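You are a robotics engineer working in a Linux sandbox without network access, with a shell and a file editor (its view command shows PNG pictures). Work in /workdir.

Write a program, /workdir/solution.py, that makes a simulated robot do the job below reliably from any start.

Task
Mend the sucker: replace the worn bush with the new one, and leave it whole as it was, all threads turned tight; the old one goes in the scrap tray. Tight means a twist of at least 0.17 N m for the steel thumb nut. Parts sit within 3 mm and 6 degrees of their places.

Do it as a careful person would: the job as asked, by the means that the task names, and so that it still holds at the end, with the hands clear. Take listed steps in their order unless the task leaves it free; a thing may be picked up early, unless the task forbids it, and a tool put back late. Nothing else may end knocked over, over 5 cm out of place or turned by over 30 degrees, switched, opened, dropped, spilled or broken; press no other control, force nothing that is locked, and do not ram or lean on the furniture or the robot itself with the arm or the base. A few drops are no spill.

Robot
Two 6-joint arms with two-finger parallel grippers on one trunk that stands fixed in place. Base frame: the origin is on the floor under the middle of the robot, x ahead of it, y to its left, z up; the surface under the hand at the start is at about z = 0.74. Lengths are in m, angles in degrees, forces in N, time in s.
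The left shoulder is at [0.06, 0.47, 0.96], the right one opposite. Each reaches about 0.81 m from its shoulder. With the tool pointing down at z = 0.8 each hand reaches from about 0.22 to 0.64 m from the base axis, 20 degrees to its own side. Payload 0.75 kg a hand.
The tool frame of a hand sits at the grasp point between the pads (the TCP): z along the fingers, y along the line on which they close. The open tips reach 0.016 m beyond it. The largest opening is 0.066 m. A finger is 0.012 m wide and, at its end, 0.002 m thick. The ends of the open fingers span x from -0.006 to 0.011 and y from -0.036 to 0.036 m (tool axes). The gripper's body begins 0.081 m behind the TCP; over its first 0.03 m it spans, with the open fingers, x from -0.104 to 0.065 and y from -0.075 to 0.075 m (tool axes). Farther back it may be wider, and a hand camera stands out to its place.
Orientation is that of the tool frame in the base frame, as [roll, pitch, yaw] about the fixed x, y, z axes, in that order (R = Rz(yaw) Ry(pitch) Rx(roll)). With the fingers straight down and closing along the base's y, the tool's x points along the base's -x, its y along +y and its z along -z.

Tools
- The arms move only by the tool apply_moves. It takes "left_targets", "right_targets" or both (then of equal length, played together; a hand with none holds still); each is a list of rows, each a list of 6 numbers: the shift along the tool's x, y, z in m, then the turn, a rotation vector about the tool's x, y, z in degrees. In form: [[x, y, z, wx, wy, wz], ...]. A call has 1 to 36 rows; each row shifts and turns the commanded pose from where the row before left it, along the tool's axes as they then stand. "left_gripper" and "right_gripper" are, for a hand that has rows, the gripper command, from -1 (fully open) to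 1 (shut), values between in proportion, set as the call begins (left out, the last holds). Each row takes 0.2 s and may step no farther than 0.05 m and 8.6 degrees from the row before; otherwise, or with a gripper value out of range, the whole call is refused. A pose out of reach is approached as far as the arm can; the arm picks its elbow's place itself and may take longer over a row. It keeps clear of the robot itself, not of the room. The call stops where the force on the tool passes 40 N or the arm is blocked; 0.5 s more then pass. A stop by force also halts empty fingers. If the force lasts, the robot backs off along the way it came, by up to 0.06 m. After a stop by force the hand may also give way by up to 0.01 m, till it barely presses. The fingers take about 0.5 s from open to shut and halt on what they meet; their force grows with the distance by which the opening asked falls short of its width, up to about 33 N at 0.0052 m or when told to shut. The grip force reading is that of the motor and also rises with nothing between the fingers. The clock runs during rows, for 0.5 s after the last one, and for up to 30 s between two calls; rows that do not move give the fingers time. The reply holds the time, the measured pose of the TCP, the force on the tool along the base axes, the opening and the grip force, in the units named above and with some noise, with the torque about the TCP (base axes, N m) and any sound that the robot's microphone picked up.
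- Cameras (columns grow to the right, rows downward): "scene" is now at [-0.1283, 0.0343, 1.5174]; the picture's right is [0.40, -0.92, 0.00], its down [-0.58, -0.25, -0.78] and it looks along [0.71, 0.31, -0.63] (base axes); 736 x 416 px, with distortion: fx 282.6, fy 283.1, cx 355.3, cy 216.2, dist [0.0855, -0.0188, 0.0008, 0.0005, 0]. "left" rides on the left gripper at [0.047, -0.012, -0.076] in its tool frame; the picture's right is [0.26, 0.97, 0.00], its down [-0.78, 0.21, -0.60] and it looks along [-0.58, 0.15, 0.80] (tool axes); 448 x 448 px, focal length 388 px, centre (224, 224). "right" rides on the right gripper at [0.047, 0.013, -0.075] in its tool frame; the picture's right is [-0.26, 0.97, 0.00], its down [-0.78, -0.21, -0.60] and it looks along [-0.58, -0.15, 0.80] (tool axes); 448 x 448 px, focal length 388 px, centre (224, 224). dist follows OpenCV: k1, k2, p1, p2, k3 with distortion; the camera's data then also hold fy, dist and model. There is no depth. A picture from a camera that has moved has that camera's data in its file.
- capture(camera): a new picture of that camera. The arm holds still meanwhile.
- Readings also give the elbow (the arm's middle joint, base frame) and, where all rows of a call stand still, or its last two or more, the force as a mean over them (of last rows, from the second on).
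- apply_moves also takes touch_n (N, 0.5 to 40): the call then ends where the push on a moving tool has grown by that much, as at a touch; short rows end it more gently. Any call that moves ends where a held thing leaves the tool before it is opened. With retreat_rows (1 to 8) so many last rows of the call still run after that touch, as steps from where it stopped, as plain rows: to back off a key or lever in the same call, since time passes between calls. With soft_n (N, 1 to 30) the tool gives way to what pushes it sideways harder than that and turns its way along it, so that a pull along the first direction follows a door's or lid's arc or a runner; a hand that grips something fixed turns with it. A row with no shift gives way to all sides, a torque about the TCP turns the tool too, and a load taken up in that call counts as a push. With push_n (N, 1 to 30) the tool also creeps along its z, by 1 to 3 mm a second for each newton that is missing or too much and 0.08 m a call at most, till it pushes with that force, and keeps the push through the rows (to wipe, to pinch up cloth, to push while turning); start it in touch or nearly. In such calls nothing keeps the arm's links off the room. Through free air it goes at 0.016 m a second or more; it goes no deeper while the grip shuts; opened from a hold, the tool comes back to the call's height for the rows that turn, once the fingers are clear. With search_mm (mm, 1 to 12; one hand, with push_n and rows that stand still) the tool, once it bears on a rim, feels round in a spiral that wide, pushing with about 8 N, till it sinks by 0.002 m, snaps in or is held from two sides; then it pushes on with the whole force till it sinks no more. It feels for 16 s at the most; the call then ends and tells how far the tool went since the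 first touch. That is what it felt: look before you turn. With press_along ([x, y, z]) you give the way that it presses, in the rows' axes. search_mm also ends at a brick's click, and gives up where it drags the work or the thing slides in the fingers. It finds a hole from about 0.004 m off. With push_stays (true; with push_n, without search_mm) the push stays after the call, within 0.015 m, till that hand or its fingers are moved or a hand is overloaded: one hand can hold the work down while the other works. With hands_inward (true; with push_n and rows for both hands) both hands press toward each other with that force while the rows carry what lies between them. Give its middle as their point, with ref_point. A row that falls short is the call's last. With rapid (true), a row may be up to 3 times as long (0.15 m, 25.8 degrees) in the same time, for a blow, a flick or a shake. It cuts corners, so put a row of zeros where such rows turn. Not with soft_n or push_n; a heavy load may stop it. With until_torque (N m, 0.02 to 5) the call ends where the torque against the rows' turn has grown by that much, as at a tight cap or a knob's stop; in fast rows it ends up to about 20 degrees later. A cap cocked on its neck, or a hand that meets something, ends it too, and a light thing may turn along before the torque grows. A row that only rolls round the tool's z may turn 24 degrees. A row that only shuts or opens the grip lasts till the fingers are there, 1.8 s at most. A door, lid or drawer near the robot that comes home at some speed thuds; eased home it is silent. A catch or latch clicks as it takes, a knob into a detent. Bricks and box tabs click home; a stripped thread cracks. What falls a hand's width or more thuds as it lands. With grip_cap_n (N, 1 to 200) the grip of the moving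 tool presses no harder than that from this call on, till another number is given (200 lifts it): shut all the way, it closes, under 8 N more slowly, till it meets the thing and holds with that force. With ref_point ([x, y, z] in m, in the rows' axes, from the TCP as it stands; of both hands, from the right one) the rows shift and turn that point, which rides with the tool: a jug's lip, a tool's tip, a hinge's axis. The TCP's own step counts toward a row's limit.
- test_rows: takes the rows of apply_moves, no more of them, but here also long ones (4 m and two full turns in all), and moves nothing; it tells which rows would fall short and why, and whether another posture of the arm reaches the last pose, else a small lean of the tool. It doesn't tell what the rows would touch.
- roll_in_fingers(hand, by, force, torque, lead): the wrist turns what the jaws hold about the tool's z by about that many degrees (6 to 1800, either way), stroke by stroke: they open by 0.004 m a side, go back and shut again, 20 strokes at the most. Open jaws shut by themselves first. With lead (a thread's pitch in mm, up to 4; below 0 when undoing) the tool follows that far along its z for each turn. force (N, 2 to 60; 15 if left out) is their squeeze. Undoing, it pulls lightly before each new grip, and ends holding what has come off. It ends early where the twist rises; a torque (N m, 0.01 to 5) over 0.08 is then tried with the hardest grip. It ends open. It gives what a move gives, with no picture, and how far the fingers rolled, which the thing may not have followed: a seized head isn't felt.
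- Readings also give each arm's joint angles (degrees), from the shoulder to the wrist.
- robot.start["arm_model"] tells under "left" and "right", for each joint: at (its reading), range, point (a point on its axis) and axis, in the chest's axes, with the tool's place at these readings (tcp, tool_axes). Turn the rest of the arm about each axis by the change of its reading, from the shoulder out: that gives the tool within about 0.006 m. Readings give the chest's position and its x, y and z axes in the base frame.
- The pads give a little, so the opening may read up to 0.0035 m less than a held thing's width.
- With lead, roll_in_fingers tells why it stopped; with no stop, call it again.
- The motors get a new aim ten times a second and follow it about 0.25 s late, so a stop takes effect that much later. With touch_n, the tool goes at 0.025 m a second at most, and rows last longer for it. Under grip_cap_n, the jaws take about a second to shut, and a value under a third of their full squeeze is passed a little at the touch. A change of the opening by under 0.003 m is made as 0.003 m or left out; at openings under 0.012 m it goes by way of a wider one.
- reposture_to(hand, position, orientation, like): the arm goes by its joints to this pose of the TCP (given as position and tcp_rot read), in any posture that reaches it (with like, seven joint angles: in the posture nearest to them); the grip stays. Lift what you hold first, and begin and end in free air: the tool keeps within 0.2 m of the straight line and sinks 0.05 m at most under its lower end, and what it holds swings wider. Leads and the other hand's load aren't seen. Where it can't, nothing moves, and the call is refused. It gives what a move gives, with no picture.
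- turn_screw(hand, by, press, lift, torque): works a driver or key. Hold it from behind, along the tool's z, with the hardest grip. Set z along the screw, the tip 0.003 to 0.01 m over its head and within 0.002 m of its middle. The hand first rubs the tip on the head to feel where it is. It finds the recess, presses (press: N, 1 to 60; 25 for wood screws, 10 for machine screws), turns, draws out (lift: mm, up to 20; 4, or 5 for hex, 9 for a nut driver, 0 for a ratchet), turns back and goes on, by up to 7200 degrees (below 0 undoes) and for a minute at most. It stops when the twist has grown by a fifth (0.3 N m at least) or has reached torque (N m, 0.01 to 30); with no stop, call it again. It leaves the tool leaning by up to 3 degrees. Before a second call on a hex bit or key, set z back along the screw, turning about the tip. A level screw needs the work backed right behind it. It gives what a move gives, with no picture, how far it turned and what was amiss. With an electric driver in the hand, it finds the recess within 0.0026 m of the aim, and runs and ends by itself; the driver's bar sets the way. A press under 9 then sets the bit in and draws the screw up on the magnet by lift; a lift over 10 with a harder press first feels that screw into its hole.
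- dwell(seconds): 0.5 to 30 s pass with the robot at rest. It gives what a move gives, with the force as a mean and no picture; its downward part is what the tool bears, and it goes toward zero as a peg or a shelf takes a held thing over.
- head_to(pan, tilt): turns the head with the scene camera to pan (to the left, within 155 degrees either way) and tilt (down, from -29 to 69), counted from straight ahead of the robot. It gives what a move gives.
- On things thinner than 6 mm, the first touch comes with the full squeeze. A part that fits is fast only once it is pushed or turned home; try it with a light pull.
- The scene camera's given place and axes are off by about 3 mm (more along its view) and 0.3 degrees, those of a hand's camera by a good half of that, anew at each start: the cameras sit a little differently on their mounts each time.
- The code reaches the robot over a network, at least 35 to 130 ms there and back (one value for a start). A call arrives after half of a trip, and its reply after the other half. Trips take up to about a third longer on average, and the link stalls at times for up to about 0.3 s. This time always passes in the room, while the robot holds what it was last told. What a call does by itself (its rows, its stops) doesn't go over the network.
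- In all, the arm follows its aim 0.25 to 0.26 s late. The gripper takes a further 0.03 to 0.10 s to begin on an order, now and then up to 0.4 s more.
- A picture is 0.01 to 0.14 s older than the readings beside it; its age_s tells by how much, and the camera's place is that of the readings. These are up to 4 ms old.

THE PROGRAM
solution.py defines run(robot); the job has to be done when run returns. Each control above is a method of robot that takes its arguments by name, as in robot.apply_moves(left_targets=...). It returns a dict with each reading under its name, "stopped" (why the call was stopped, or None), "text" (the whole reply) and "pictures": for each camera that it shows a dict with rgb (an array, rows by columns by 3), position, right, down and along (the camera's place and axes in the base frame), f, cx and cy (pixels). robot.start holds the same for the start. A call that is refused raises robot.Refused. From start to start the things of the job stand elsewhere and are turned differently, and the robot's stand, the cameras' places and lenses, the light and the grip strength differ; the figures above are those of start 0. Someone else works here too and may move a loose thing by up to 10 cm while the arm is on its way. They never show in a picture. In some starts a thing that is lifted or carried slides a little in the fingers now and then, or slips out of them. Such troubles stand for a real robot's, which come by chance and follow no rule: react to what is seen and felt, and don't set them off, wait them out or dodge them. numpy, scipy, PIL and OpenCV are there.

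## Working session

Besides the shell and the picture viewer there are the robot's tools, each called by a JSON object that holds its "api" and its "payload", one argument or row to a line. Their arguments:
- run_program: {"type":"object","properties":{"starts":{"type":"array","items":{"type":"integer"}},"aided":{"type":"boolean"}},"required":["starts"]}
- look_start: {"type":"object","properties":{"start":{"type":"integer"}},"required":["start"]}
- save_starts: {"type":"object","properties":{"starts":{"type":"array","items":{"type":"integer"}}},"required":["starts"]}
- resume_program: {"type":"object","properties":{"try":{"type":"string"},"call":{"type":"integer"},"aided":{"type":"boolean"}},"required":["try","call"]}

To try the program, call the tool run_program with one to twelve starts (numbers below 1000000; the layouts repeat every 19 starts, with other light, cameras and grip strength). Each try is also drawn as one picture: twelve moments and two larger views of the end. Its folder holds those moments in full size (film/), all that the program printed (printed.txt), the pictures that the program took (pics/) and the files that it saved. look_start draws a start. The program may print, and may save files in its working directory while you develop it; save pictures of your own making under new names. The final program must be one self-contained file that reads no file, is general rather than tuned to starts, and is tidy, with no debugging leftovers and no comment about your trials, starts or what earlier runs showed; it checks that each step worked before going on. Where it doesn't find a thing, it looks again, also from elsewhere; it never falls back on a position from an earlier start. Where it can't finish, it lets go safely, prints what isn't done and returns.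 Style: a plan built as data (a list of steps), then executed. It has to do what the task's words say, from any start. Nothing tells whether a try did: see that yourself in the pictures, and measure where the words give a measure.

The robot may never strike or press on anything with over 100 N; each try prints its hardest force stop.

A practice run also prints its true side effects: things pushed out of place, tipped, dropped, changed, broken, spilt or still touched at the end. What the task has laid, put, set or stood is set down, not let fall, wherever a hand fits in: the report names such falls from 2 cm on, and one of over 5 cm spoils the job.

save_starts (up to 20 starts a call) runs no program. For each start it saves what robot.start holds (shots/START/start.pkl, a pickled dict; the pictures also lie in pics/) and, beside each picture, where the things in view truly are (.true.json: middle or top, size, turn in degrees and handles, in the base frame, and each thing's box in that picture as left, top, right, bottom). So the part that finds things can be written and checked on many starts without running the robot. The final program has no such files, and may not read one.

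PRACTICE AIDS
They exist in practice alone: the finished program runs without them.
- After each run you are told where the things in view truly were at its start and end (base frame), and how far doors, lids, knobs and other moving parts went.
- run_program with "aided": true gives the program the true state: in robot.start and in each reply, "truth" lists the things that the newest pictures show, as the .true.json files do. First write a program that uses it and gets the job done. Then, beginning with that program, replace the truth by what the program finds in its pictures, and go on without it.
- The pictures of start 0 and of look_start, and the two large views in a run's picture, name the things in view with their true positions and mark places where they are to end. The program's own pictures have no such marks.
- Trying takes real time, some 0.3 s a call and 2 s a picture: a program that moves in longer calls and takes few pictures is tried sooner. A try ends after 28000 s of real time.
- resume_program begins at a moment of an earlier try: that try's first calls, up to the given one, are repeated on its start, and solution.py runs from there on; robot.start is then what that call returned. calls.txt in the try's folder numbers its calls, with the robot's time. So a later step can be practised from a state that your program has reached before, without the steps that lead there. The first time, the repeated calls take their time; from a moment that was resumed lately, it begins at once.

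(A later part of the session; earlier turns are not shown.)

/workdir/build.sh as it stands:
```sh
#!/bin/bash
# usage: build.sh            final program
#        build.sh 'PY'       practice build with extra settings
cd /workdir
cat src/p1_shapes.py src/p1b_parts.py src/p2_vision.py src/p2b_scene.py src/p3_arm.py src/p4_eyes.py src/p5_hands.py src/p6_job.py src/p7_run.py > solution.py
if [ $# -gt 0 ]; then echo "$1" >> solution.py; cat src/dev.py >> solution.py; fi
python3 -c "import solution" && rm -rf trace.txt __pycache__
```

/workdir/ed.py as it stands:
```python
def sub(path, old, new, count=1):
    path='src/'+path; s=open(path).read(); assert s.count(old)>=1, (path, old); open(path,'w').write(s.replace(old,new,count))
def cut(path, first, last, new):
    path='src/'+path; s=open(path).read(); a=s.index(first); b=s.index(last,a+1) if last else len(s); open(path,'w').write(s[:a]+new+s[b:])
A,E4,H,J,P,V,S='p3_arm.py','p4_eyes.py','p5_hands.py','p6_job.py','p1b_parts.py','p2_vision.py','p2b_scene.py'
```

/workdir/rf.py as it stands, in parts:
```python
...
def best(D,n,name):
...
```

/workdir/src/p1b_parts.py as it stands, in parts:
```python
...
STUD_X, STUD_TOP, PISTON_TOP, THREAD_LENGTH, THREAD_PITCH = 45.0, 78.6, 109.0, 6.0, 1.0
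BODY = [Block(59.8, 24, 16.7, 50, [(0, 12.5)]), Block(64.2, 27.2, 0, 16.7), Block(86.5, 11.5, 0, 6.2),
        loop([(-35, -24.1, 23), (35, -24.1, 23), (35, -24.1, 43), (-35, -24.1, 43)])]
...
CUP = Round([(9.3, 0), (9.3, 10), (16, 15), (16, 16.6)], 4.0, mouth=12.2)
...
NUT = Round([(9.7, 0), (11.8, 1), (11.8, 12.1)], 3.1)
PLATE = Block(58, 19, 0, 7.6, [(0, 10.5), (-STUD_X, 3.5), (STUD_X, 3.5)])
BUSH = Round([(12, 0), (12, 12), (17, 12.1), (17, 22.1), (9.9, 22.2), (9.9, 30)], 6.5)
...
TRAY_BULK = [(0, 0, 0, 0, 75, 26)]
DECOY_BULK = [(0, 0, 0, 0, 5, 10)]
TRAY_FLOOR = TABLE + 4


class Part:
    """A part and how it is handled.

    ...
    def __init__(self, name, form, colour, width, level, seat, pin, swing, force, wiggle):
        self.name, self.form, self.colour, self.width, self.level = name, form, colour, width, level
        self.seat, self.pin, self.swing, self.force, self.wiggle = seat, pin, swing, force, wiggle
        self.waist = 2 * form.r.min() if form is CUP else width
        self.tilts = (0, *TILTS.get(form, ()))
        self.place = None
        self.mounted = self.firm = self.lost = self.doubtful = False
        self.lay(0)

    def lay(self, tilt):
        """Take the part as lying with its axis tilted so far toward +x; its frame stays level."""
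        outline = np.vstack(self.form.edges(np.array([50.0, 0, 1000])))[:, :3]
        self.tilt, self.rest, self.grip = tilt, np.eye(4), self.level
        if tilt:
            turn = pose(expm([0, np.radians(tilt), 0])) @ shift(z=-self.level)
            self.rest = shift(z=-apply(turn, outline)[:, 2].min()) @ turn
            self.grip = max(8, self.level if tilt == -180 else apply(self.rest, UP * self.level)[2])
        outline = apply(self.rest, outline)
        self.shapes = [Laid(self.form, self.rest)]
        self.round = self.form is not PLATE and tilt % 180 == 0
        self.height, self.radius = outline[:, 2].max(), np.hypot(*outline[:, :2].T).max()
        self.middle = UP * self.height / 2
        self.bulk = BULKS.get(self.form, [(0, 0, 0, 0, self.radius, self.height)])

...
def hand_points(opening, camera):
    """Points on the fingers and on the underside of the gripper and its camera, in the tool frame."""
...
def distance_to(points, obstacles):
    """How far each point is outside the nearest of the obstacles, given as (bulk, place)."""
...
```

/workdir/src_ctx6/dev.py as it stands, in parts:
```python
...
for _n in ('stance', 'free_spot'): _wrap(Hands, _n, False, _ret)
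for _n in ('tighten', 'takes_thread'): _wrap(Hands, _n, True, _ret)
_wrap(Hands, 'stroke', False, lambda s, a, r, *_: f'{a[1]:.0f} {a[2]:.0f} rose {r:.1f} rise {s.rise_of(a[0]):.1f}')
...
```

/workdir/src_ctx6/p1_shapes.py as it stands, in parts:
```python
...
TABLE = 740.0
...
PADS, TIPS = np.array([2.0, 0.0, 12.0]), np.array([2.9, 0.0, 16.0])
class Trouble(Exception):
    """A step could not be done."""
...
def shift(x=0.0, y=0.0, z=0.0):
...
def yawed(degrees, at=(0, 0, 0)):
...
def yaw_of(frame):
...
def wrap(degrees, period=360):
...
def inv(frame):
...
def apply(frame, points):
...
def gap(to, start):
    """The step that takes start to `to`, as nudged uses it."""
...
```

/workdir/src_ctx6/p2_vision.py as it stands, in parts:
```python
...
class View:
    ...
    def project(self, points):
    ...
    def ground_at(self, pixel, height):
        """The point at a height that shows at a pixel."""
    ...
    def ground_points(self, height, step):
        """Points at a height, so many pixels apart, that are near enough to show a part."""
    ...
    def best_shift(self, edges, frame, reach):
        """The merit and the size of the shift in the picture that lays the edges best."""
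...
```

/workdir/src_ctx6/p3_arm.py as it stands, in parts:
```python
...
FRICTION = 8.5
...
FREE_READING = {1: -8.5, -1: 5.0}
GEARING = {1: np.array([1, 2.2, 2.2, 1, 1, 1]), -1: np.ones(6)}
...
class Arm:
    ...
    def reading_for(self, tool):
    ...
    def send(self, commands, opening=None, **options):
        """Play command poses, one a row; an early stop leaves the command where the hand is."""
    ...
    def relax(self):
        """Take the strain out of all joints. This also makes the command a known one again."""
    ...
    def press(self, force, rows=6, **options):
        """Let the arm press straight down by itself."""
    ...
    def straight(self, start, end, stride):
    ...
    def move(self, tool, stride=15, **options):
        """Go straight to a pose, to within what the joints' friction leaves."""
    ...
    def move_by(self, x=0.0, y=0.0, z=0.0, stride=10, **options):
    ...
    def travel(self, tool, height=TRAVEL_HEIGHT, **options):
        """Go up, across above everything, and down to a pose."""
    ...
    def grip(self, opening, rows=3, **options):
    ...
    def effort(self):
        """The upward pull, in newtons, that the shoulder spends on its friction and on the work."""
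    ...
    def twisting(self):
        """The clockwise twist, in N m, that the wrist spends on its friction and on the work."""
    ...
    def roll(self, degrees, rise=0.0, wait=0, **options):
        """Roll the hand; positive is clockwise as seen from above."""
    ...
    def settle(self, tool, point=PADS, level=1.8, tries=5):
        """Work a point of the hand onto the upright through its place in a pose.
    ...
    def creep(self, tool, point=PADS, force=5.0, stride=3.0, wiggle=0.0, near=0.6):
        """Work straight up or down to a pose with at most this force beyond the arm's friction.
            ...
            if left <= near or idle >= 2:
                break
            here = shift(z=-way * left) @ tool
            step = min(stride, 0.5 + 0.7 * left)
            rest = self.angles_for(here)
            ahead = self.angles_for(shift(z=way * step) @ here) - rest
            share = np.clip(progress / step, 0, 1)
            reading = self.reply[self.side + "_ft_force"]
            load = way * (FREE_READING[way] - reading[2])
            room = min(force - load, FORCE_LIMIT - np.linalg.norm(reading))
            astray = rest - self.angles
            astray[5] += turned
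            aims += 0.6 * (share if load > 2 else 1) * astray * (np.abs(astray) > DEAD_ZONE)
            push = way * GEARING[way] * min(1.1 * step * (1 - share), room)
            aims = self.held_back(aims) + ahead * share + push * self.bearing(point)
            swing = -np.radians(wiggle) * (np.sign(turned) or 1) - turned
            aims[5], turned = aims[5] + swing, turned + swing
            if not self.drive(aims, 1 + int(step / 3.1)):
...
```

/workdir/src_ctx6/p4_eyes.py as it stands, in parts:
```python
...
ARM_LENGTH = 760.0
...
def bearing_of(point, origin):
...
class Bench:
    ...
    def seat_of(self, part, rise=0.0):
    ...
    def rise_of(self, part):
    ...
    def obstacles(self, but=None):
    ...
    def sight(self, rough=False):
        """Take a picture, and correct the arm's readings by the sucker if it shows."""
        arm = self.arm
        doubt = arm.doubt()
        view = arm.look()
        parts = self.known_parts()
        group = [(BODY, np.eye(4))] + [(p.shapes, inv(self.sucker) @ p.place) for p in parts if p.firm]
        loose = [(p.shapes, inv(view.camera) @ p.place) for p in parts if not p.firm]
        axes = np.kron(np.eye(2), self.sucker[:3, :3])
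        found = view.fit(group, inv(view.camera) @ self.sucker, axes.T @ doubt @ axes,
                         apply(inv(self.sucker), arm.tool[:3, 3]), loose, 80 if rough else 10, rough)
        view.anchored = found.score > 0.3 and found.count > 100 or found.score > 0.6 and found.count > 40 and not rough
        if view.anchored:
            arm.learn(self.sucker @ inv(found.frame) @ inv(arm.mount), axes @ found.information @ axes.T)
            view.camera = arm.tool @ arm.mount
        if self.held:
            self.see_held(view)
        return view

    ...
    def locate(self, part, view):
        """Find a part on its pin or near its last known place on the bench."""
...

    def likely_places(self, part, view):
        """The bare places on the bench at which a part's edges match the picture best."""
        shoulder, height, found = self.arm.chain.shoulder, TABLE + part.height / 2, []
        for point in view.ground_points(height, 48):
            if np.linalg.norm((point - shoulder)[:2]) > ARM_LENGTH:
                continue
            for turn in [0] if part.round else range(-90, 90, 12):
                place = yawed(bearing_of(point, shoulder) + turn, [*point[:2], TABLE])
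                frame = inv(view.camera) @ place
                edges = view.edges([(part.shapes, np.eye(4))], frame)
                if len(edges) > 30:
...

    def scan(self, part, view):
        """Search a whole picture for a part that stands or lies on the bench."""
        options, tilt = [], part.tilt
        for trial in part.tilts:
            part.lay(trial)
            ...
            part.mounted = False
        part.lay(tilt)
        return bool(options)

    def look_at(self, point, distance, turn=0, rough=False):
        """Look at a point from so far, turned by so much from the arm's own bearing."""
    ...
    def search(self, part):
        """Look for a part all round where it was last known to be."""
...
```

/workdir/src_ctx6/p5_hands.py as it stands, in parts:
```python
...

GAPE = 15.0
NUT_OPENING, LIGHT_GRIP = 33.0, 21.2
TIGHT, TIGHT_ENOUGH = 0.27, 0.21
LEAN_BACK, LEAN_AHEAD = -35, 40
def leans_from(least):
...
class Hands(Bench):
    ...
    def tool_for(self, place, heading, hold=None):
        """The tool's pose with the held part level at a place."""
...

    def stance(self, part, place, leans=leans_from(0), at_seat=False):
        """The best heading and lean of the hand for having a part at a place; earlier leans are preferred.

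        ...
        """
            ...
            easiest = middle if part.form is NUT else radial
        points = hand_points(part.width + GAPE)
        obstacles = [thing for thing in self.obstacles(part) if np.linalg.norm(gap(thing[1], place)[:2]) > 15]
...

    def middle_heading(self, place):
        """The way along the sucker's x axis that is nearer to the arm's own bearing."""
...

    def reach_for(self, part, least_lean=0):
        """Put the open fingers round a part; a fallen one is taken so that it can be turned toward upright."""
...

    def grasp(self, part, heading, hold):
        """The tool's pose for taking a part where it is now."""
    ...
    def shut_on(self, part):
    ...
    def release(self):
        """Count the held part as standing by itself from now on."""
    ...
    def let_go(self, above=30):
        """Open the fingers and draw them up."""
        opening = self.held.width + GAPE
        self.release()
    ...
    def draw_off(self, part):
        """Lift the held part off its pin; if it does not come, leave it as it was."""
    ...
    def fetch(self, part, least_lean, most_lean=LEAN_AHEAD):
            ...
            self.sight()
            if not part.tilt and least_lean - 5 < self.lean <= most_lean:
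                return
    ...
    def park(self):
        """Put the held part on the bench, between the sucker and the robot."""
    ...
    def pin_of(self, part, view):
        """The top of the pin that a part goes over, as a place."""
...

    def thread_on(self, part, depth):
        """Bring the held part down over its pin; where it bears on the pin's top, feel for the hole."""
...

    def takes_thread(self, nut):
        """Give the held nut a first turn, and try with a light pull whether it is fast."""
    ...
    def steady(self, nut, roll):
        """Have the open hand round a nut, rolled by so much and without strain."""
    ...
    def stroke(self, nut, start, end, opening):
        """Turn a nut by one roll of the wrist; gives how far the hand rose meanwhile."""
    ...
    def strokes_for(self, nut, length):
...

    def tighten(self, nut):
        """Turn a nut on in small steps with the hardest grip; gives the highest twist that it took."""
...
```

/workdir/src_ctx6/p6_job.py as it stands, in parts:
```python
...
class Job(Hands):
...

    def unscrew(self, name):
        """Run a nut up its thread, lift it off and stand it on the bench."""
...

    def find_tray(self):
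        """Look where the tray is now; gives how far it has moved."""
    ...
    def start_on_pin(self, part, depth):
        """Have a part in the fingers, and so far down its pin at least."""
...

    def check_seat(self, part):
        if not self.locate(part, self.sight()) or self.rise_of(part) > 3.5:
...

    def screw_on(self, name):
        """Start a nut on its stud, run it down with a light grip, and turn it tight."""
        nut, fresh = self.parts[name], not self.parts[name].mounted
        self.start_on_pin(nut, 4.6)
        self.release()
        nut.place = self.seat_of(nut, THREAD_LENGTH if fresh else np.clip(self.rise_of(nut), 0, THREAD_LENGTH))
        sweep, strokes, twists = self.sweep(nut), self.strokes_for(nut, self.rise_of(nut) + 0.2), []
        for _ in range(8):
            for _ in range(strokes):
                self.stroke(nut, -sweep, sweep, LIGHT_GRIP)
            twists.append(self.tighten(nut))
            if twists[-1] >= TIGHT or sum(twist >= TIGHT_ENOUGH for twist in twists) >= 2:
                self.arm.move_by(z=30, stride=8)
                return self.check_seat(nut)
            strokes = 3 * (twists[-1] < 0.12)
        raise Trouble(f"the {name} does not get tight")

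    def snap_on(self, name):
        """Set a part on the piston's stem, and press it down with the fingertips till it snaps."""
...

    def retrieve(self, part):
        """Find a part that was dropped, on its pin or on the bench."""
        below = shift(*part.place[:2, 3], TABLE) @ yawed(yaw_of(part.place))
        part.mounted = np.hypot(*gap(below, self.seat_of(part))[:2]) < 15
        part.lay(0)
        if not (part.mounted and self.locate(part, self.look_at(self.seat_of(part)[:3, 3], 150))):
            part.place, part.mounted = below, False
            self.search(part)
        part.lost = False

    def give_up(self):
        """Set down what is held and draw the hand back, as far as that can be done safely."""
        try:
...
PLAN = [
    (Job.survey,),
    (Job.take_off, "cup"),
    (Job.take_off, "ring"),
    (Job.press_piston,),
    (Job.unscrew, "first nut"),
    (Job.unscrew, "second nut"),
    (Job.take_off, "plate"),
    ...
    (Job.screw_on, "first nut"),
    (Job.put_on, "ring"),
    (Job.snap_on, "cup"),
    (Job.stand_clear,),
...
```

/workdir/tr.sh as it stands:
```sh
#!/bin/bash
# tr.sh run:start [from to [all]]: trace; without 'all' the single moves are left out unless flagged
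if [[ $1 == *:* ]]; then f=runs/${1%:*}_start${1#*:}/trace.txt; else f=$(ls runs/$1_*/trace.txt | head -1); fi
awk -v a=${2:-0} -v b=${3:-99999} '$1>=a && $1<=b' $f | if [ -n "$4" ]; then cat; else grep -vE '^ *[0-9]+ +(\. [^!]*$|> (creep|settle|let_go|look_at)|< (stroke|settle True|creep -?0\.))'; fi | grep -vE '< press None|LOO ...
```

```bash
cd /workdir && python3 - <<'E'
from ed import *
# parts
sub(P,'''        self.waist = 2 * form.r.min() if form is CUP else width
''','')
sub(P,'''    def lay(self, tilt):
        """Take the part as lying with its axis tilted so far toward +x; its frame stays level."""
''','''    def lay(self, tilt, by_neck=False):
        """Take the part as lying with its axis tilted so far toward +x; its frame stays level."""
''')
sub(P,'''        self.tilt, self.rest, self.grip = tilt, np.eye(4), self.level
''','''        self.tilt, self.rest, self.by_neck = tilt, np.eye(4), by_neck
        self.grip, self.opening = NECK_GRIP if by_neck else (self.level, self.width + GAPE)
        self.waist = 2 * self.form.r.min() if by_neck or self.form is CUP else self.width
''')
sub(P,'''TRAY_FLOOR = TABLE + 4
''','''TRAY_FLOOR = TABLE + 4

# The fingers open so much wider than a part; at a bush's neck they have this level and opening.
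GAPE, NECK_GRIP = 15.0, (27.0, 31.0)
''')
# arm
sub(A,'''            load = way * (FREE_READING[way] - reading[2])
''','''            load = min(way * (FREE_READING[way] - reading[2]), (way * self.effort() - FRICTION - 1.5) / GEARING[way][1])
''')
# eyes
cut(E4,'    def likely_places(','    def scan(','''    def floor_at(self, point, but):
        """The height of what a part would lie on at a point: the sucker's plate, its body or the bench."""
        plate = self.parts["plate"]
        blocks = [(block, self.sucker) for block in BODY[:3]] + [(PLATE, plate.place)] * (plate is not but)
        return max([TABLE] + [place[2, 3] + block.high[2] for block, place in blocks
                              if (np.abs(apply(inv(place), point)) < block.high)[:2].all()])

    def likely_places(self, part, view):
        """The bare places on the bench or the sucker at which a part's edges match the picture best."""
        shoulder, found = self.arm.chain.shoulder, []
        points = [point for point in view.ground_points(TABLE + part.height / 2, 48)
                  if np.linalg.norm((point - shoulder)[:2]) < ARM_LENGTH]
        points += [apply(self.sucker, np.array([x, y, 0])) for x in (-75, -25, 25, 75) for y in (-8, 8) if part.lost]
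        for point in points:
            floor = self.floor_at(point, part)
            for turn in [0] if part.round else range(-90, 90, 12):
                place = yawed(bearing_of(point, shoulder) + turn, [*point[:2], floor])
                frame = inv(view.camera) @ place
                edges = view.edges([(part.shapes, np.eye(4))], frame)
                if len(edges) > 30:
                    merit, by = view.best_shift(edges[::1 + len(edges) // 150], frame, 26)
                    pixel = view.project(apply(frame, part.middle)) + by
                    place[:2, 3] = view.ground_at(pixel, floor + part.height / 2)[:2]
                    found.append((merit, place))
        taken = [thing for thing in self.obstacles(part) if thing[0] is not TRAY_BULK] + self.decoys
        found.sort(key=lambda pair: -pair[0])
        return [place for _, place in found if distance_to(apply(place, part.middle[None]), taken)[0] > 3
                and abs(self.floor_at(place[:3, 3], part) - place[2, 3]) < 1][:8]

''')
sub(P,'DECOY_BULK = [(0, 0, 0, 0, 5, 10)]','DECOY_BULK = [(0, 0, 0, 0, 6, 30)]')
# hands
sub(H,'GAPE = 15.0\n','')
sub(H,'TIGHT, TIGHT_ENOUGH = 0.27, 0.21','TIGHT, TIGHT_ENOUGH = 0.29, 0.22')
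cut(H,'    def stance(','    def middle_heading(','''    def clearance(self, part, tools):
        """How near the open hand comes to anything but a part, in each of the poses."""
        points = hand_points(part.opening, self.arm.mount[:3, 3])
        near = [thing for thing in self.obstacles(part) if np.linalg.norm(gap(thing[1], tools[0])[:2]) < 220]
        return distance_to(np.vstack([apply(tool, points) for tool in tools]), near).reshape(len(tools), -1).min(1)

    def stance(self, part, place, leans=leans_from(0), at_seat=False, blocked=()):
        """The best heading and lean of the hand for having a part at a place; earlier leans are preferred.

        A well bent arm is the steadier, so the hand leans out to spare the arm some of its reach.
        Headings at which the hand has been blocked are shunned.
        """
        arm = self.arm
        radial = bearing_of(place[:3, 3], arm.chain.shoulder)
        easiest, headings = radial, radial + np.arange(-90, 91, 7.5)
        if not part.round and not (self.held and not at_seat):
            headings = [yaw_of(place) if part.tilt else radial + wrap(yaw_of(place) - radial, 180)]
        elif at_seat and part.swing < 90:
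            middle = self.middle_heading(place)
            headings = middle + np.arange(-part.swing, part.swing + 1, 5)
            easiest = middle if part.form is NUT else radial
        rise, ease = (max(0, part.pin + 10 - part.seat[2, 3]), 35) if at_seat else (15, 20)
        sample = self.tool_for(place, radial, part.hold(0))
        error = arm.reading_for(sample) @ inv(sample)
        options = []
        for lean in leans:
            tools = [self.tool_for(place, heading, part.hold(lean)) for heading in headings]
            clears = np.full(len(tools), np.inf) if at_seat else self.clearance(part, tools)
            for heading, tool, clear in zip(headings, tools, clears):
                spare = min(arm.chain.spare(error @ shift(z=up) @ tool) for up in (0, rise))
                cost = abs(lean - leans[0]) + 0.05 * abs(heading - easiest)
                cost += 4 * max(0, 12 - clear) + 6 * max(0, 4 - clear) + 0.6 * max(0, ease - spare) + 3 * max(0, 12 - spare)
                cost += 15 * sum(abs(heading - other) < 6 for other in blocked)
                options.append((cost + 1.2 * max(0, lean - 12) * (at_seat and part.form is NUT), heading, lean))
        return min(options)[1:]

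''')
cut(H,'    def reach_for(','    def grasp(','''    def way_to_take(self, part, least_lean, blocked):
        """The stance for taking a part: a fallen one so that it can be turned up, a crowded bush by its neck."""
        part.lay(part.tilt)
        leans = np.arange(LEAN_BACK, LEAN_AHEAD + 1, 5)[::np.sign(part.tilt)] if part.tilt else leans_from(least_lean)
        heading, lean = self.stance(part, part.place, leans, part.mounted, blocked)
        if part.form is BUSH and not part.tilt and not part.mounted:
            if blocked or self.clearance(part, [self.grasp(part, heading, part.hold(lean))])[0] < 8:
                part.lay(0, by_neck=True)
                return self.stance(part, part.place, blocked=blocked[1:])
        return heading, lean

    def reach_for(self, part, least_lean=0):
        """Put the open fingers round a part."""
        arm, blocked = self.arm, []
        for _ in range(5):
            heading, lean = self.way_to_take(part, least_lean, blocked)
            hold, planned, way = part.hold(lean), part.place, (part.tilt, part.by_neck)
            above = max(30, part.height - part.grip + 18, part.pin - part.seat[2, 3] if part.mounted else 0)
            arm.travel(shift(z=above) @ self.grasp(part, heading, hold), opening=part.opening)
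            view = self.sight()
            seen = not part.doubtful and self.locate(part, view) or not part.mounted and self.scan(part, view)
            if not seen:
                self.decoys += [(DECOY_BULK, part.place)] * part.doubtful
                self.search(part)
                continue
            step = gap(part.place, planned)
            if (part.tilt, part.by_neck) != way or np.hypot(*step[:2]) > 12 or part.tilt % 180 and abs(step[5]) > 0.5:
                continue
            part.doubtful = False
            miss = arm.miss(shift(z=7) @ self.grasp(part, heading, hold), PADS)
            aside = shift(*miss[:2], -4) @ arm.command
            arm.send(arm.straight(arm.command, aside, 15) + arm.straight(aside, shift(*miss) @ arm.command, 8))
            if self.locate(part, self.sight()):
                tool = self.grasp(part, heading, hold)
                if arm.creep(tool, force=3, near=1) < 2.5:
                    arm.settle(tool)
                    self.hold, self.heading, self.lean = hold, heading, lean
                    return
                blocked.append(heading)
                arm.relax()
        raise Trouble(f"the fingers could not be put round the {part.name}")

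''')
sub(H,'part.width + GAPE','part.opening',99)
sub(H,'opening = self.held.width + GAPE','opening = self.held.opening')
sub(H,'''        arm = self.arm
        arm.grip(0)
        if not part.waist - 4.5 < arm.width < part.width + 1.5:''','''        """Take hold of a part; the soft cup is squeezed hard only to be pulled off."""
        arm = self.arm
        arm.grip(part.width - 3.5 if part.form is CUP and not part.mounted else 0)
        if not max(part.waist - 4.5, arm.opening + 0.5) < arm.width < part.width + 1.5:''')
sub(H,'if not part.tilt and least_lean - 5','if not part.tilt and not part.by_neck and least_lean - 5')
cut(H,'    def thread_on(','    def takes_thread(','''    def depth_of(self, part, pin):
        """How far a part is down its pin at least."""
        return min(pin[2, 3], TABLE + part.pin + 1) - part.place[2, 3]

    def thread_on(self, part, depth):
        """Bring the held part down over its pin; where it bears on the pin's top, feel for the hole."""
        arm = self.arm
        for k in range(5):
            pin = self.pin_of(part, self.sight())
            if part.place[2, 3] > pin[2, 3] + 7:
                arm.creep(self.tool_for(shift(z=4) @ pin, self.heading), self.hold[:3, 3], force=2, near=1.5)
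                pin = self.pin_of(part, self.sight())
            if self.depth_of(part, pin) < -1:
                arm.settle(self.tool_for(pin, self.heading), self.hold[:3, 3], level=1.2)
            down = shift(*pin[:2, 3], part.place[2, 3] + self.depth_of(part, pin) - depth - 2)
            arm.creep(self.tool_for(down, self.heading), self.hold[:3, 3], force=1.5, stride=2)
            pin = self.pin_of(part, self.sight())
            if k and self.depth_of(part, pin) < depth - 2 and np.hypot(*gap(part.place, pin)[:2]) < 4.5:
                arm.press(6, search_mm=5)
                pin = self.pin_of(part, self.sight())
            if self.depth_of(part, pin) > depth - 2 and np.hypot(*gap(part.place, pin)[:2]) < 6:
                part.mounted = part.form is not NUT or self.takes_thread(part)
                if part.mounted:
                    return
            arm.relax()
            arm.move_by(z=25 + pin[2, 3] - part.place[2, 3], stride=6)
            self.sight()
            if self.lean < self.stance(part, self.seat_of(part), at_seat=True)[1] - 6:
                break
            arm.move(self.tool_for(shift(z=14) @ pin, self.heading), stride=5)
        raise Trouble(f"the {part.name} does not go onto its pin")

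''')
cut(H,'    def tighten(',None,'''    def wrench(self, nut, way):
        """Turn a nut on (1) or off (-1) in small steps with the hardest grip; gives the highest twist that it took."""
        arm = self.arm
        self.steady(nut, -25 * way)
        arm.roll(8 * way)
        free, highest = arm.twisting(), 0.0
        arm.grip(0)
        for _ in range(10):
            arm.roll(3.5 * way)
            highest = max(highest, way * (arm.twisting() - free))
            if highest >= TIGHT:
                break
        arm.grip(NUT_OPENING)
        return highest

    def reach_nut(self, nut):
        """Put the open fingers round a nut on its stud."""
        known = self.rise_of(nut)
        self.reach_for(nut)
        if not nut.mounted:
            raise Trouble(f"the {nut.name} is not on its stud")
        nut.place = self.seat_of(nut, np.clip(known if nut.firm else self.rise_of(nut), 0, THREAD_LENGTH))

    def run_down(self, nut, strokes):
        """Turn a nut on by so many strokes with a light grip, and then on till it is tight."""
        sweep, twists = self.sweep(nut), []
        for _ in range(8):
            for _ in range(strokes):
                self.stroke(nut, -sweep, sweep, LIGHT_GRIP)
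            twists.append(self.wrench(nut, 1))
            if twists[-1] >= TIGHT or sum(twist >= TIGHT_ENOUGH for twist in twists) >= 2:
                self.arm.move_by(z=30, stride=8)
                return self.check_seat(nut)
            strokes = 3 * (twists[-1] < 0.12)
        raise Trouble(f"the {nut.name} does not get tight")

    def check_seat(self, part):
        if not self.locate(part, self.sight()) or self.rise_of(part) > 3.5:
            raise Trouble(f"the {part.name} is not in its seat")
        part.place, part.firm = self.seat_of(part), part.form in (BUSH, PLATE, NUT)
''')
# scan keeps the way of taking
sub(E4,'options, tilt = [], part.tilt','options, tilt, by_neck = [], part.tilt, part.by_neck')
sub(E4,'''        part.lay(tilt)
        return bool(options)''','''        part.lay(tilt, by_neck and not tilt)
        return bool(options)''')
# job
cut(J,'    def unscrew(','    def find_tray(','''    def loosen(self, name):
        """Break a nut loose and turn it clear of the plate."""
        nut = self.parts[name]
        self.reach_nut(nut)
        for _ in range(4):
            nut.place = self.seat_of(nut)
            for _ in range(3):
                self.stroke(nut, self.sweep(nut), -self.sweep(nut), 0)
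            if self.wrench(nut, -1) < TIGHT_ENOUGH:
                return
        raise Trouble(f"the {name} does not come loose")

    def unscrew(self, name):
        """Run a nut up its thread, lift it off and stand it on the bench."""
        nut = self.parts[name]
        if nut.mounted:
            self.reach_nut(nut)
            nut.firm, sweep = False, self.sweep(nut)
            ends = [-sweep] * self.strokes_for(nut, THREAD_LENGTH - self.rise_of(nut)) + [0]
            for end in ends + [-sweep, -sweep, -sweep, 0] * 4:
                lifted = self.stroke(nut, sweep, end, 0) > 2 and self.rise_of(nut) > THREAD_LENGTH - 2
                if lifted or not end:
                    self.shut_on(nut)
                    if self.draw_off(nut):
                        break
                    self.release()
                    nut.place = self.seat_of(nut, np.clip(self.rise_of(nut), 0, THREAD_LENGTH))
            else:
                raise Trouble(f"the {name} does not come off its thread")
        if self.held:
            self.park()

''')
cut(J,'    def check_seat(','    def snap_on(','''    def screw_on(self, name):
        """Start a nut on its stud, run it down and turn it tight."""
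        nut, fresh = self.parts[name], not self.parts[name].mounted
        self.start_on_pin(nut, 4.6)
        self.release()
        nut.place = self.seat_of(nut, THREAD_LENGTH if fresh else np.clip(self.rise_of(nut), 0, THREAD_LENGTH))
        self.run_down(nut, self.strokes_for(nut, self.rise_of(nut) + 0.2))

    def tighten(self, name):
        """Try a nut again, now that both bear on the plate."""
        nut = self.parts[name]
        self.reach_nut(nut)
        self.run_down(nut, 0)

''')
cut(J,'    def retrieve(','    def give_up(','''    def retrieve(self, part):
        """Find a part that was dropped, on its pin or elsewhere."""
        below, seat = shift(*part.place[:2, 3], TABLE) @ yawed(yaw_of(part.place)), self.seat_of(part)
        part.lay(0)
        part.mounted = np.hypot(*gap(below, seat)[:2]) < 60
        part.place = self.seat_of(part, np.clip(self.rise_of(part), 0, part.pin - part.seat[2, 3] - 3))
        if not (part.mounted and any(self.locate(part, self.look_at(seat[:3, 3], 150, turn)) for turn in (0, 40))):
            part.place, part.mounted = below, False
            self.search(part)
        part.lost = False

''')
sub('p7_run.py','''    (Job.unscrew, "first nut"),
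''','''    (Job.loosen, "second nut"),
    (Job.loosen, "first nut"),
    (Job.unscrew, "first nut"),
''')
sub('p7_run.py','''    (Job.put_on, "ring"),
''','''    (Job.tighten, "second nut"),
    (Job.tighten, "first nut"),
    (Job.put_on, "ring"),
''')
sub('dev.py',"('tighten', 'takes_thread')","('wrench', 'takes_thread')")
sub('dev.py',"""tilt {t['tilt']}\"""","""tilt {t['tilt']}\" + (f\" yaw {t['yaw']:.0f}\" if 'nut' in part.name else '')""")
E
grep -n "part.lost" src/p4_eyes.py; ./build.sh TRIES=4
```

```text
119:        points += [apply(self.sucker, np.array([x, y, 0])) for x in (-75, -25, 25, 75) for y in (-8, 8) if part.lost]
170:                part.lost, part.doubtful = False, not part.mountedTraceback (most recent call last):
  File "<stdin>", line 289, in <module>
  File "/workdir/ed.py", line 2, in sub
    path='src/'+path; s=open(path).read(); assert s.count(old)>=1, (path, old); open(path,'w').write(s.replace(old,new,count))
                                                  ^^^^^^^^^^^^^^^
AssertionError: ('src/p7_run.py', '    (Job.unscrew, "first nut"),\n')
Traceback (most recent call last):
  File "<string>", line 1, in <module>
    import solution
  File "/workdir/solution.py", line 1912, in <module>
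    for _n in ('tighten', 'takes_thread'): _wrap(Hands, _n, True, _ret)
                                           ~~~~~^^^^^^^^^^^^^^^^^^^^^^^
  File "/workdir/solution.py", line 1883, in _wrap
    f = getattr(cls, name)
AttributeError: type object 'Hands' has no attribute 'tighten'
```

```bash
cd /workdir && python3 - <<'E'
from ed import *
sub(J,'''    (Job.unscrew, "first nut"),
''','''    (Job.loosen, "second nut"),
    (Job.loosen, "first nut"),
    (Job.unscrew, "first nut"),
''')
sub(J,'''    (Job.put_on, "ring"),
''','''    (Job.tighten, "second nut"),
    (Job.tighten, "first nut"),
    (Job.put_on, "ring"),
''')
sub('dev.py',"('tighten', 'takes_thread')","('wrench', 'takes_thread')")
sub('dev.py',"""tilt {t['tilt']}\"""","""tilt {t['tilt']}\" + (f\" yaw {t['yaw']:.0f}\" if 'nut' in part.name else '')""")
sub(E4," for y in (-8, 8) if part.lost]"," for y in (-8, 8)]")
sub(H,'''        near = [thing for thing in self.obstacles(part) if np.linalg.norm(gap(thing[1], tools[0])[:2]) < 220]
''','''        near = [thing for thing in self.obstacles(part) if 0 < distance_to(apply(tools[0], PADS[None]), [thing])[0] < 150]
''')
E
./build.sh TRIES=4
```

```text
(no output)
```

{"api": "run_program", "payload": {
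  "starts": [3,7,17,11,15,10],
  "aided": true
}}

```text
start 3: the program ran to its end; ended at 1079 s after 801 calls; force stops 5, the hardest at 42 N; side effects: none; picture: runs/038_start3/film.png
truly, at the start (base frame, m): sucker piston middle [0.54, 0.12, 0.802], turned -90.0 degrees; new bush middle [0.574, 0.238, 0.755], turned -24.0 degrees; blue cover plate middle [0.54, 0.12, 0.804], turned -90.0 degrees; white spacer ring middle [0.54, 0.12, 0.832], turned -90.0 degrees; steel thumb nut middle [0.54, 0.165, 0.814], turned -90.0 degrees; steel thumb nut middle [0.54, 0.075, 0.814], turned -90.0 degrees; red sucker cup middle [0.54, 0.12, 0.847], turned -90.0 degrees; worn bush middle [0.54, 0.12, 0.793], turned -90.0 degrees; scrap tray top [0.27, -0.16, 0.744], turned -101.0 degrees; scrap tray middle [0.27, -0.16, 0.752], turned -101.0 degrees
truly, at the end (base frame, m): sucker piston middle [0.541, 0.119, 0.803], turned -94.0 degrees; new bush middle [0.54, 0.119, 0.793], turned -65.0 degrees; blue cover plate middle [0.518, 0.267, 0.75], turned -60.0 degrees; white spacer ring middle [0.409, 0.134, 0.746], turned -99.0 degrees; steel thumb nut middle [0.502, 0.234, 0.746], turned 50.0 degrees; steel thumb nut middle [0.394, 0.25, 0.746], turned -80.0 degrees; red sucker cup middle [0.435, 0.197, 0.748], turned -90.0 degrees; worn bush middle [0.267, -0.161, 0.759], turned -97.0 degrees; scrap tray top [0.27, -0.16, 0.744], turned -101.0 degrees; scrap tray middle [0.27, -0.16, 0.752], turned -101.0 degrees
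[372] take off plate: the plate does not come off
[395] take off plate: the part has left the fingers
[418] scrap worn bush: the worn bush does not come off
[692] put on plate: the fingers could not be put round the plate
[736] put on plate: the fingers could not be put round the plate
[781] put on plate: the fingers could not be put round the plate
[797] put on plate: the part has left the fingers
Not done: put on plate, screw on second nut, screw on first nut, tighten second nut, tighten first nut, put on ring, snap on cup, stand clear

calls 801 pictures 100 real 1012 clock 1079.1

start 7: the program ran to its end; ended at 1388 s after 899 calls; force stops 0; side effects: none; picture: runs/038_start7/film.png
truly, at the start (base frame, m): sucker piston middle [0.54, 0.17, 0.802], turned -90.0 degrees; blue cover plate middle [0.54, 0.17, 0.804], turned -90.0 degrees; white spacer ring middle [0.54, 0.17, 0.832], turned -90.0 degrees; steel thumb nut middle [0.54, 0.215, 0.814], turned -90.0 degrees; steel thumb nut middle [0.54, 0.125, 0.814], turned -90.0 degrees; red sucker cup middle [0.54, 0.17, 0.847], turned -90.0 degrees; worn bush middle [0.54, 0.17, 0.793], turned -90.0 degrees; scrap tray top [0.27, -0.11, 0.744], turned -101.0 degrees; scrap tray middle [0.27, -0.11, 0.752], turned -101.0 degrees
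truly, at the end (base frame, m): sucker piston middle [0.54, 0.17, 0.802], turned -93.0 degrees; new bush middle [0.54, 0.17, 0.793], turned 30.0 degrees; blue cover plate middle [0.541, 0.17, 0.804], turned -90.0 degrees; white spacer ring middle [0.54, 0.17, 0.832], turned -90.0 degrees; steel thumb nut middle [0.54, 0.215, 0.814], turned -22.0 degrees; steel thumb nut middle [0.54, 0.125, 0.814], turned -75.0 degrees; red sucker cup middle [0.475, 0.312, 0.748], turned -91.0 degrees; worn bush middle [0.275, -0.107, 0.759], turned -119.0 degrees; scrap tray top [0.27, -0.11, 0.744], turned -101.0 degrees; scrap tray middle [0.27, -0.11, 0.752], turned -101.0 degrees
[855] snap on cup: the fingers missed the cup
[871] snap on cup: the fingers missed the cup
[883] snap on cup: the fingers missed the cup
[895] snap on cup: the fingers missed the cup
Not done: snap on cup, stand clear

calls 899 pictures 101 real 1253 clock 1387.8

start 17: the program ran to its end; ended at 807 s after 573 calls; force stops 0; side effects: none; picture: runs/038_start17/film.png
truly, at the start (base frame, m): new bush middle [0.621, 0.075, 0.755], turned 72.0 degrees; blue cover plate middle [0.54, 0.17, 0.804], turned -90.0 degrees; steel thumb nut middle [0.54, 0.215, 0.814], turned -90.0 degrees; steel thumb nut middle [0.54, 0.125, 0.814], turned -90.0 degrees; red sucker cup middle [0.54, 0.17, 0.847], turned -90.0 degrees; scrap tray top [0.487, 0.043, 0.744], turned -56.0 degrees; scrap tray middle [0.487, 0.043, 0.752], turned -56.0 degrees
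truly, at the end (base frame, m): sucker piston middle [0.537, 0.172, 0.803], turned -88.0 degrees; new bush middle [0.602, 0.165, 0.756], turned 49.0 degrees; blue cover plate middle [0.381, 0.358, 0.744], turned -20.0 degrees; white spacer ring middle [0.406, 0.177, 0.746], turned -98.0 degrees; steel thumb nut middle [0.48, 0.294, 0.746], turned -8.0 degrees; steel thumb nut middle [0.362, 0.241, 0.746], turned 37.0 degrees; red sucker cup middle [0.432, 0.24, 0.748], turned -89.0 degrees; worn bush middle [0.491, 0.043, 0.759], turned -93.0 degrees; scrap tray top [0.487, 0.043, 0.744], turned -56.0 degrees; scrap tray middle [0.487, 0.043, 0.752], turned -56.0 degrees
[403] put on new bush: the part has left the fingers
[466] put on new bush: the fingers could not be put round the new bush
[518] put on new bush: the fingers could not be put round the new bush
[569] put on new bush: the fingers could not be put round the new bush
Not done: put on new bush, put on plate, screw on second nut, screw on first nut, tighten second nut, tighten first nut, put on ring, snap on cup, stand clear

calls 573 pictures 74 real 713 clock 806.9

start 11: the program ran to its end; ended at 1214 s after 882 calls; force stops 0; side effects: none; picture: runs/038_start11/film.png
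truly, at the start (base frame, m): new bush middle [0.601, 0.119, 0.755], turned 163.0 degrees; blue cover plate middle [0.54, 0.17, 0.804], turned -90.0 degrees; steel thumb nut middle [0.54, 0.215, 0.814], turned -90.0 degrees; steel thumb nut middle [0.54, 0.125, 0.814], turned -90.0 degrees; red sucker cup middle [0.54, 0.17, 0.847], turned -90.0 degrees; scrap tray top [0.27, -0.11, 0.744], turned -101.0 degrees; scrap tray middle [0.27, -0.11, 0.752], turned -101.0 degrees
truly, at the end (base frame, m): blue cover plate middle [0.54, 0.17, 0.804], turned -90.0 degrees; white spacer ring middle [0.54, 0.17, 0.832], turned -90.0 degrees; steel thumb nut middle [0.54, 0.215, 0.814], turned -21.0 degrees; steel thumb nut middle [0.54, 0.125, 0.814], turned -18.0 degrees; red sucker cup middle [0.427, 0.237, 0.748], turned -91.0 degrees; worn bush middle [0.274, -0.108, 0.759], turned -119.0 degrees; scrap tray top [0.27, -0.11, 0.744], turned -101.0 degrees; scrap tray middle [0.27, -0.11, 0.752], turned -101.0 degrees
[560] screw on second nut: the part has left the fingers
[842] snap on cup: the fingers missed the cup
[854] snap on cup: the fingers missed the cup
[866] snap on cup: the fingers missed the cup
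[878] snap on cup: the fingers missed the cup
Not done: snap on cup, stand clear

calls 882 pictures 100 real 1083 clock 1213.9

start 15: the program ran to its end; ended at 1417 s after 994 calls; force stops 4, the hardest at 64 N; side effects: none; picture: runs/038_start15/film.png
truly, at the start (base frame, m): sucker piston middle [0.54, 0.17, 0.802], turned -90.0 degrees; new bush middle [0.605, 0.106, 0.755], turned -56.0 degrees; blue cover plate middle [0.54, 0.17, 0.804], turned -90.0 degrees; white spacer ring middle [0.54, 0.17, 0.832], turned -90.0 degrees; steel thumb nut middle [0.54, 0.215, 0.814], turned -90.0 degrees; steel thumb nut middle [0.54, 0.125, 0.814], turned -90.0 degrees; red sucker cup middle [0.54, 0.17, 0.847], turned -90.0 degrees; worn bush middle [0.54, 0.17, 0.793], turned -90.0 degrees; scrap tray top [0.27, -0.11, 0.744], turned -101.0 degrees; scrap tray middle [0.27, -0.11, 0.752], turned -101.0 degrees
truly, at the end (base frame, m): sucker piston middle [0.54, 0.17, 0.802], turned -88.0 degrees; new bush middle [0.54, 0.17, 0.793], turned -77.0 degrees; blue cover plate middle [0.54, 0.17, 0.804], turned -90.0 degrees; white spacer ring middle [0.54, 0.171, 0.832], turned -100.0 degrees; steel thumb nut middle [0.54, 0.215, 0.814], turned -16.0 degrees; steel thumb nut middle [0.54, 0.125, 0.814], turned -29.0 degrees; red sucker cup middle [0.435, 0.24, 0.748], turned -87.0 degrees; worn bush middle [0.276, -0.116, 0.759], turned -116.0 degrees; scrap tray top [0.27, -0.11, 0.744], turned -101.0 degrees; scrap tray middle [0.27, -0.11, 0.752], turned -101.0 degrees
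[226] loosen first nut: the first nut does not come loose
[952] snap on cup: the fingers missed the cup
[964] snap on cup: the fingers missed the cup
[977] snap on cup: the fingers missed the cup
[990] snap on cup: the fingers missed the cup
Not done: snap on cup, stand clear

calls 994 pictures 101 real 1234 clock 1417.0

start 10: the program ran to its end; ended at 1358 s after 902 calls; force stops 0; side effects: none; picture: runs/038_start10/film.png
truly, at the start (base frame, m): sucker piston middle [0.54, 0.17, 0.802], turned -90.0 degrees; new bush middle [0.644, 0.201, 0.755], turned 26.0 degrees; blue cover plate middle [0.54, 0.17, 0.804], turned -90.0 degrees; white spacer ring middle [0.54, 0.17, 0.832], turned -90.0 degrees; steel thumb nut middle [0.54, 0.215, 0.814], turned -90.0 degrees; steel thumb nut middle [0.54, 0.125, 0.814], turned -90.0 degrees; red sucker cup middle [0.54, 0.17, 0.847], turned -90.0 degrees; worn bush middle [0.54, 0.17, 0.793], turned -90.0 degrees; scrap tray top [0.27, -0.11, 0.744], turned -101.0 degrees; scrap tray middle [0.27, -0.11, 0.752], turned -101.0 degrees
truly, at the end (base frame, m): sucker piston middle [0.54, 0.17, 0.802], turned -86.0 degrees; new bush middle [0.54, 0.17, 0.793], turned 10.0 degrees; blue cover plate middle [0.541, 0.17, 0.804], turned -90.0 degrees; white spacer ring middle [0.541, 0.17, 0.832], turned -89.0 degrees; steel thumb nut middle [0.54, 0.215, 0.814], turned -19.0 degrees; steel thumb nut middle [0.54, 0.125, 0.814], turned 13.0 degrees; red sucker cup middle [0.432, 0.239, 0.748], turned -88.0 degrees; worn bush middle [0.271, -0.111, 0.759], turned -117.0 degrees; scrap tray top [0.27, -0.11, 0.744], turned -101.0 degrees; scrap tray middle [0.27, -0.11, 0.752],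 turned -101.0 degrees
[862] snap on cup: the fingers missed the cup
[874] snap on cup: the fingers missed the cup
[885] snap on cup: the fingers missed the cup
[898] snap on cup: the fingers missed the cup
Not done: snap on cup, stand clear

calls 902 pictures 98 real 1196 clock 1357.9
```

```bash
cd /workdir && ./tr.sh 038:7 852 856 all; ./tr.sh 038:11 839 843 all | tail -4; for s in 7 11 15 10 3 17; do echo "-- $s"; grep -E "#####|wrench [0-9]|locate .* nut" runs/038_start$s/trace.txt | grep -E -A8 "loosen|tighten|screw_on" | sed -E 's/ +/ /g' | awk '/#####/{printf "\n%s %s %s:", $1,$3,$4} /wrench/{printf " w%s",$4} /locate/{printf " y%s",$NF}' | grep -E "loosen|tighten|screw_on"; done
```

```text
852 pads [-68.8 -113.6 12.4] hd -33 lag [-0.1 -0.8 -0.4 0.1 0.3 0.1] eff -8.3 w 46.9 g 0 F [0 0 5] Tz 0.06 tw 0.06 
853 pads [-68.9 -113.9 10.1] hd -33 lag [-0.1 -0.6 -0.5 0.1 0.6 0.1] eff -6.9 w 46.9 g 0 F [-3 1 4] Tz 0.07 tw 0.06 
853 < creep -0.79
853 > settle @[-68.8 -112 23.1]
854 pads [-69.3 -113.5 9.5] hd -33 lag [-0.1 -0.6 -0.4 -0.2 0.2 0.4] eff -6.6 w 27.5 g 2 F [-2 2 3] Tz 0.04 tw 0.04 
855 pads [-69 -113.9 9.1] hd -33 lag [0 -0.6 -0.4 -0.1 0.1 0] eff -6.2 w 47.3 g 0 F [-3 3 1] Tz 0.05 tw 0.03 
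855 < carry_to_pin RAISED Trouble the fingers missed the cup
855 STEP RAISED the fingers missed the cup
855 > recover
842 pads [-66.6 -112.2 8.4] hd -33 lag [-0.1 -0.7 0.2 0.2 -0.1 -0.4] eff -7.6 w 46.8 g 0 F [-7 5 4] Tz -0.01 tw -0.01 
842 < carry_to_pin RAISED Trouble the fingers missed the cup
842 STEP RAISED the fingers missed the cup
842 > recover
-- 7
88 loosen second: y-90 y-90 w0.14
122 loosen first: y-90 y-90 w0.09
516 screw_on second: y-41 y-41 w0.29 y-62
664 screw_on first: y33 y33 w0.36 y-21
770 tighten second: y-62 y-62 w0.32 y-75
790 tighten first: y-21 y-21 w0.39 y-22
-- 11
90 loosen second: y-90 y-90 w0.11
127 loosen first: y-90 y-90 w0.10
522 screw_on second: y13 y13 y-38
565 screw_on second: y-38 y-38 w0.38 y-17
661 screw_on first: y31 y31 w0.30 y-20
762 tighten second: y-17 y-17 w0.33 y-18
777 tighten first: y-20 y-20 w0.29 y-22
-- 15
91 loosen second: y-90 y-90 w0.12
124 loosen first: y-90 y-90 w0.36 w0.39 w0.40 w0.33
229 loosen first: y-86 y-86 w0.07
610 screw_on second: y9 y9 w0.31 y-19
742 screw_on first: y45 y45 w0.36 y-16
863 tighten second: y-19 y-19 w0.30 y-29
881 tighten first: y-16 y-16 w0.31 y-16
-- 10
89 loosen second: y-90 y-90 w0.09
127 loosen first: y-90 y-90 w0.04
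518 screw_on second: y52 y52 w0.34 y25
677 screw_on first: y39 y39 w0.33 y-19
778 tighten second: y25 y25 w0.36 y13
798 tighten first: y-19 y-19 w0.30 y-19
-- 3
92 loosen second: y-90 y-90 w0.16
133 loosen first: y-90 y-90 w0.12
-- 17
85 loosen second: y-90 y-90 w0.14
117 loosen first: y-90 y-90 w0.06
```

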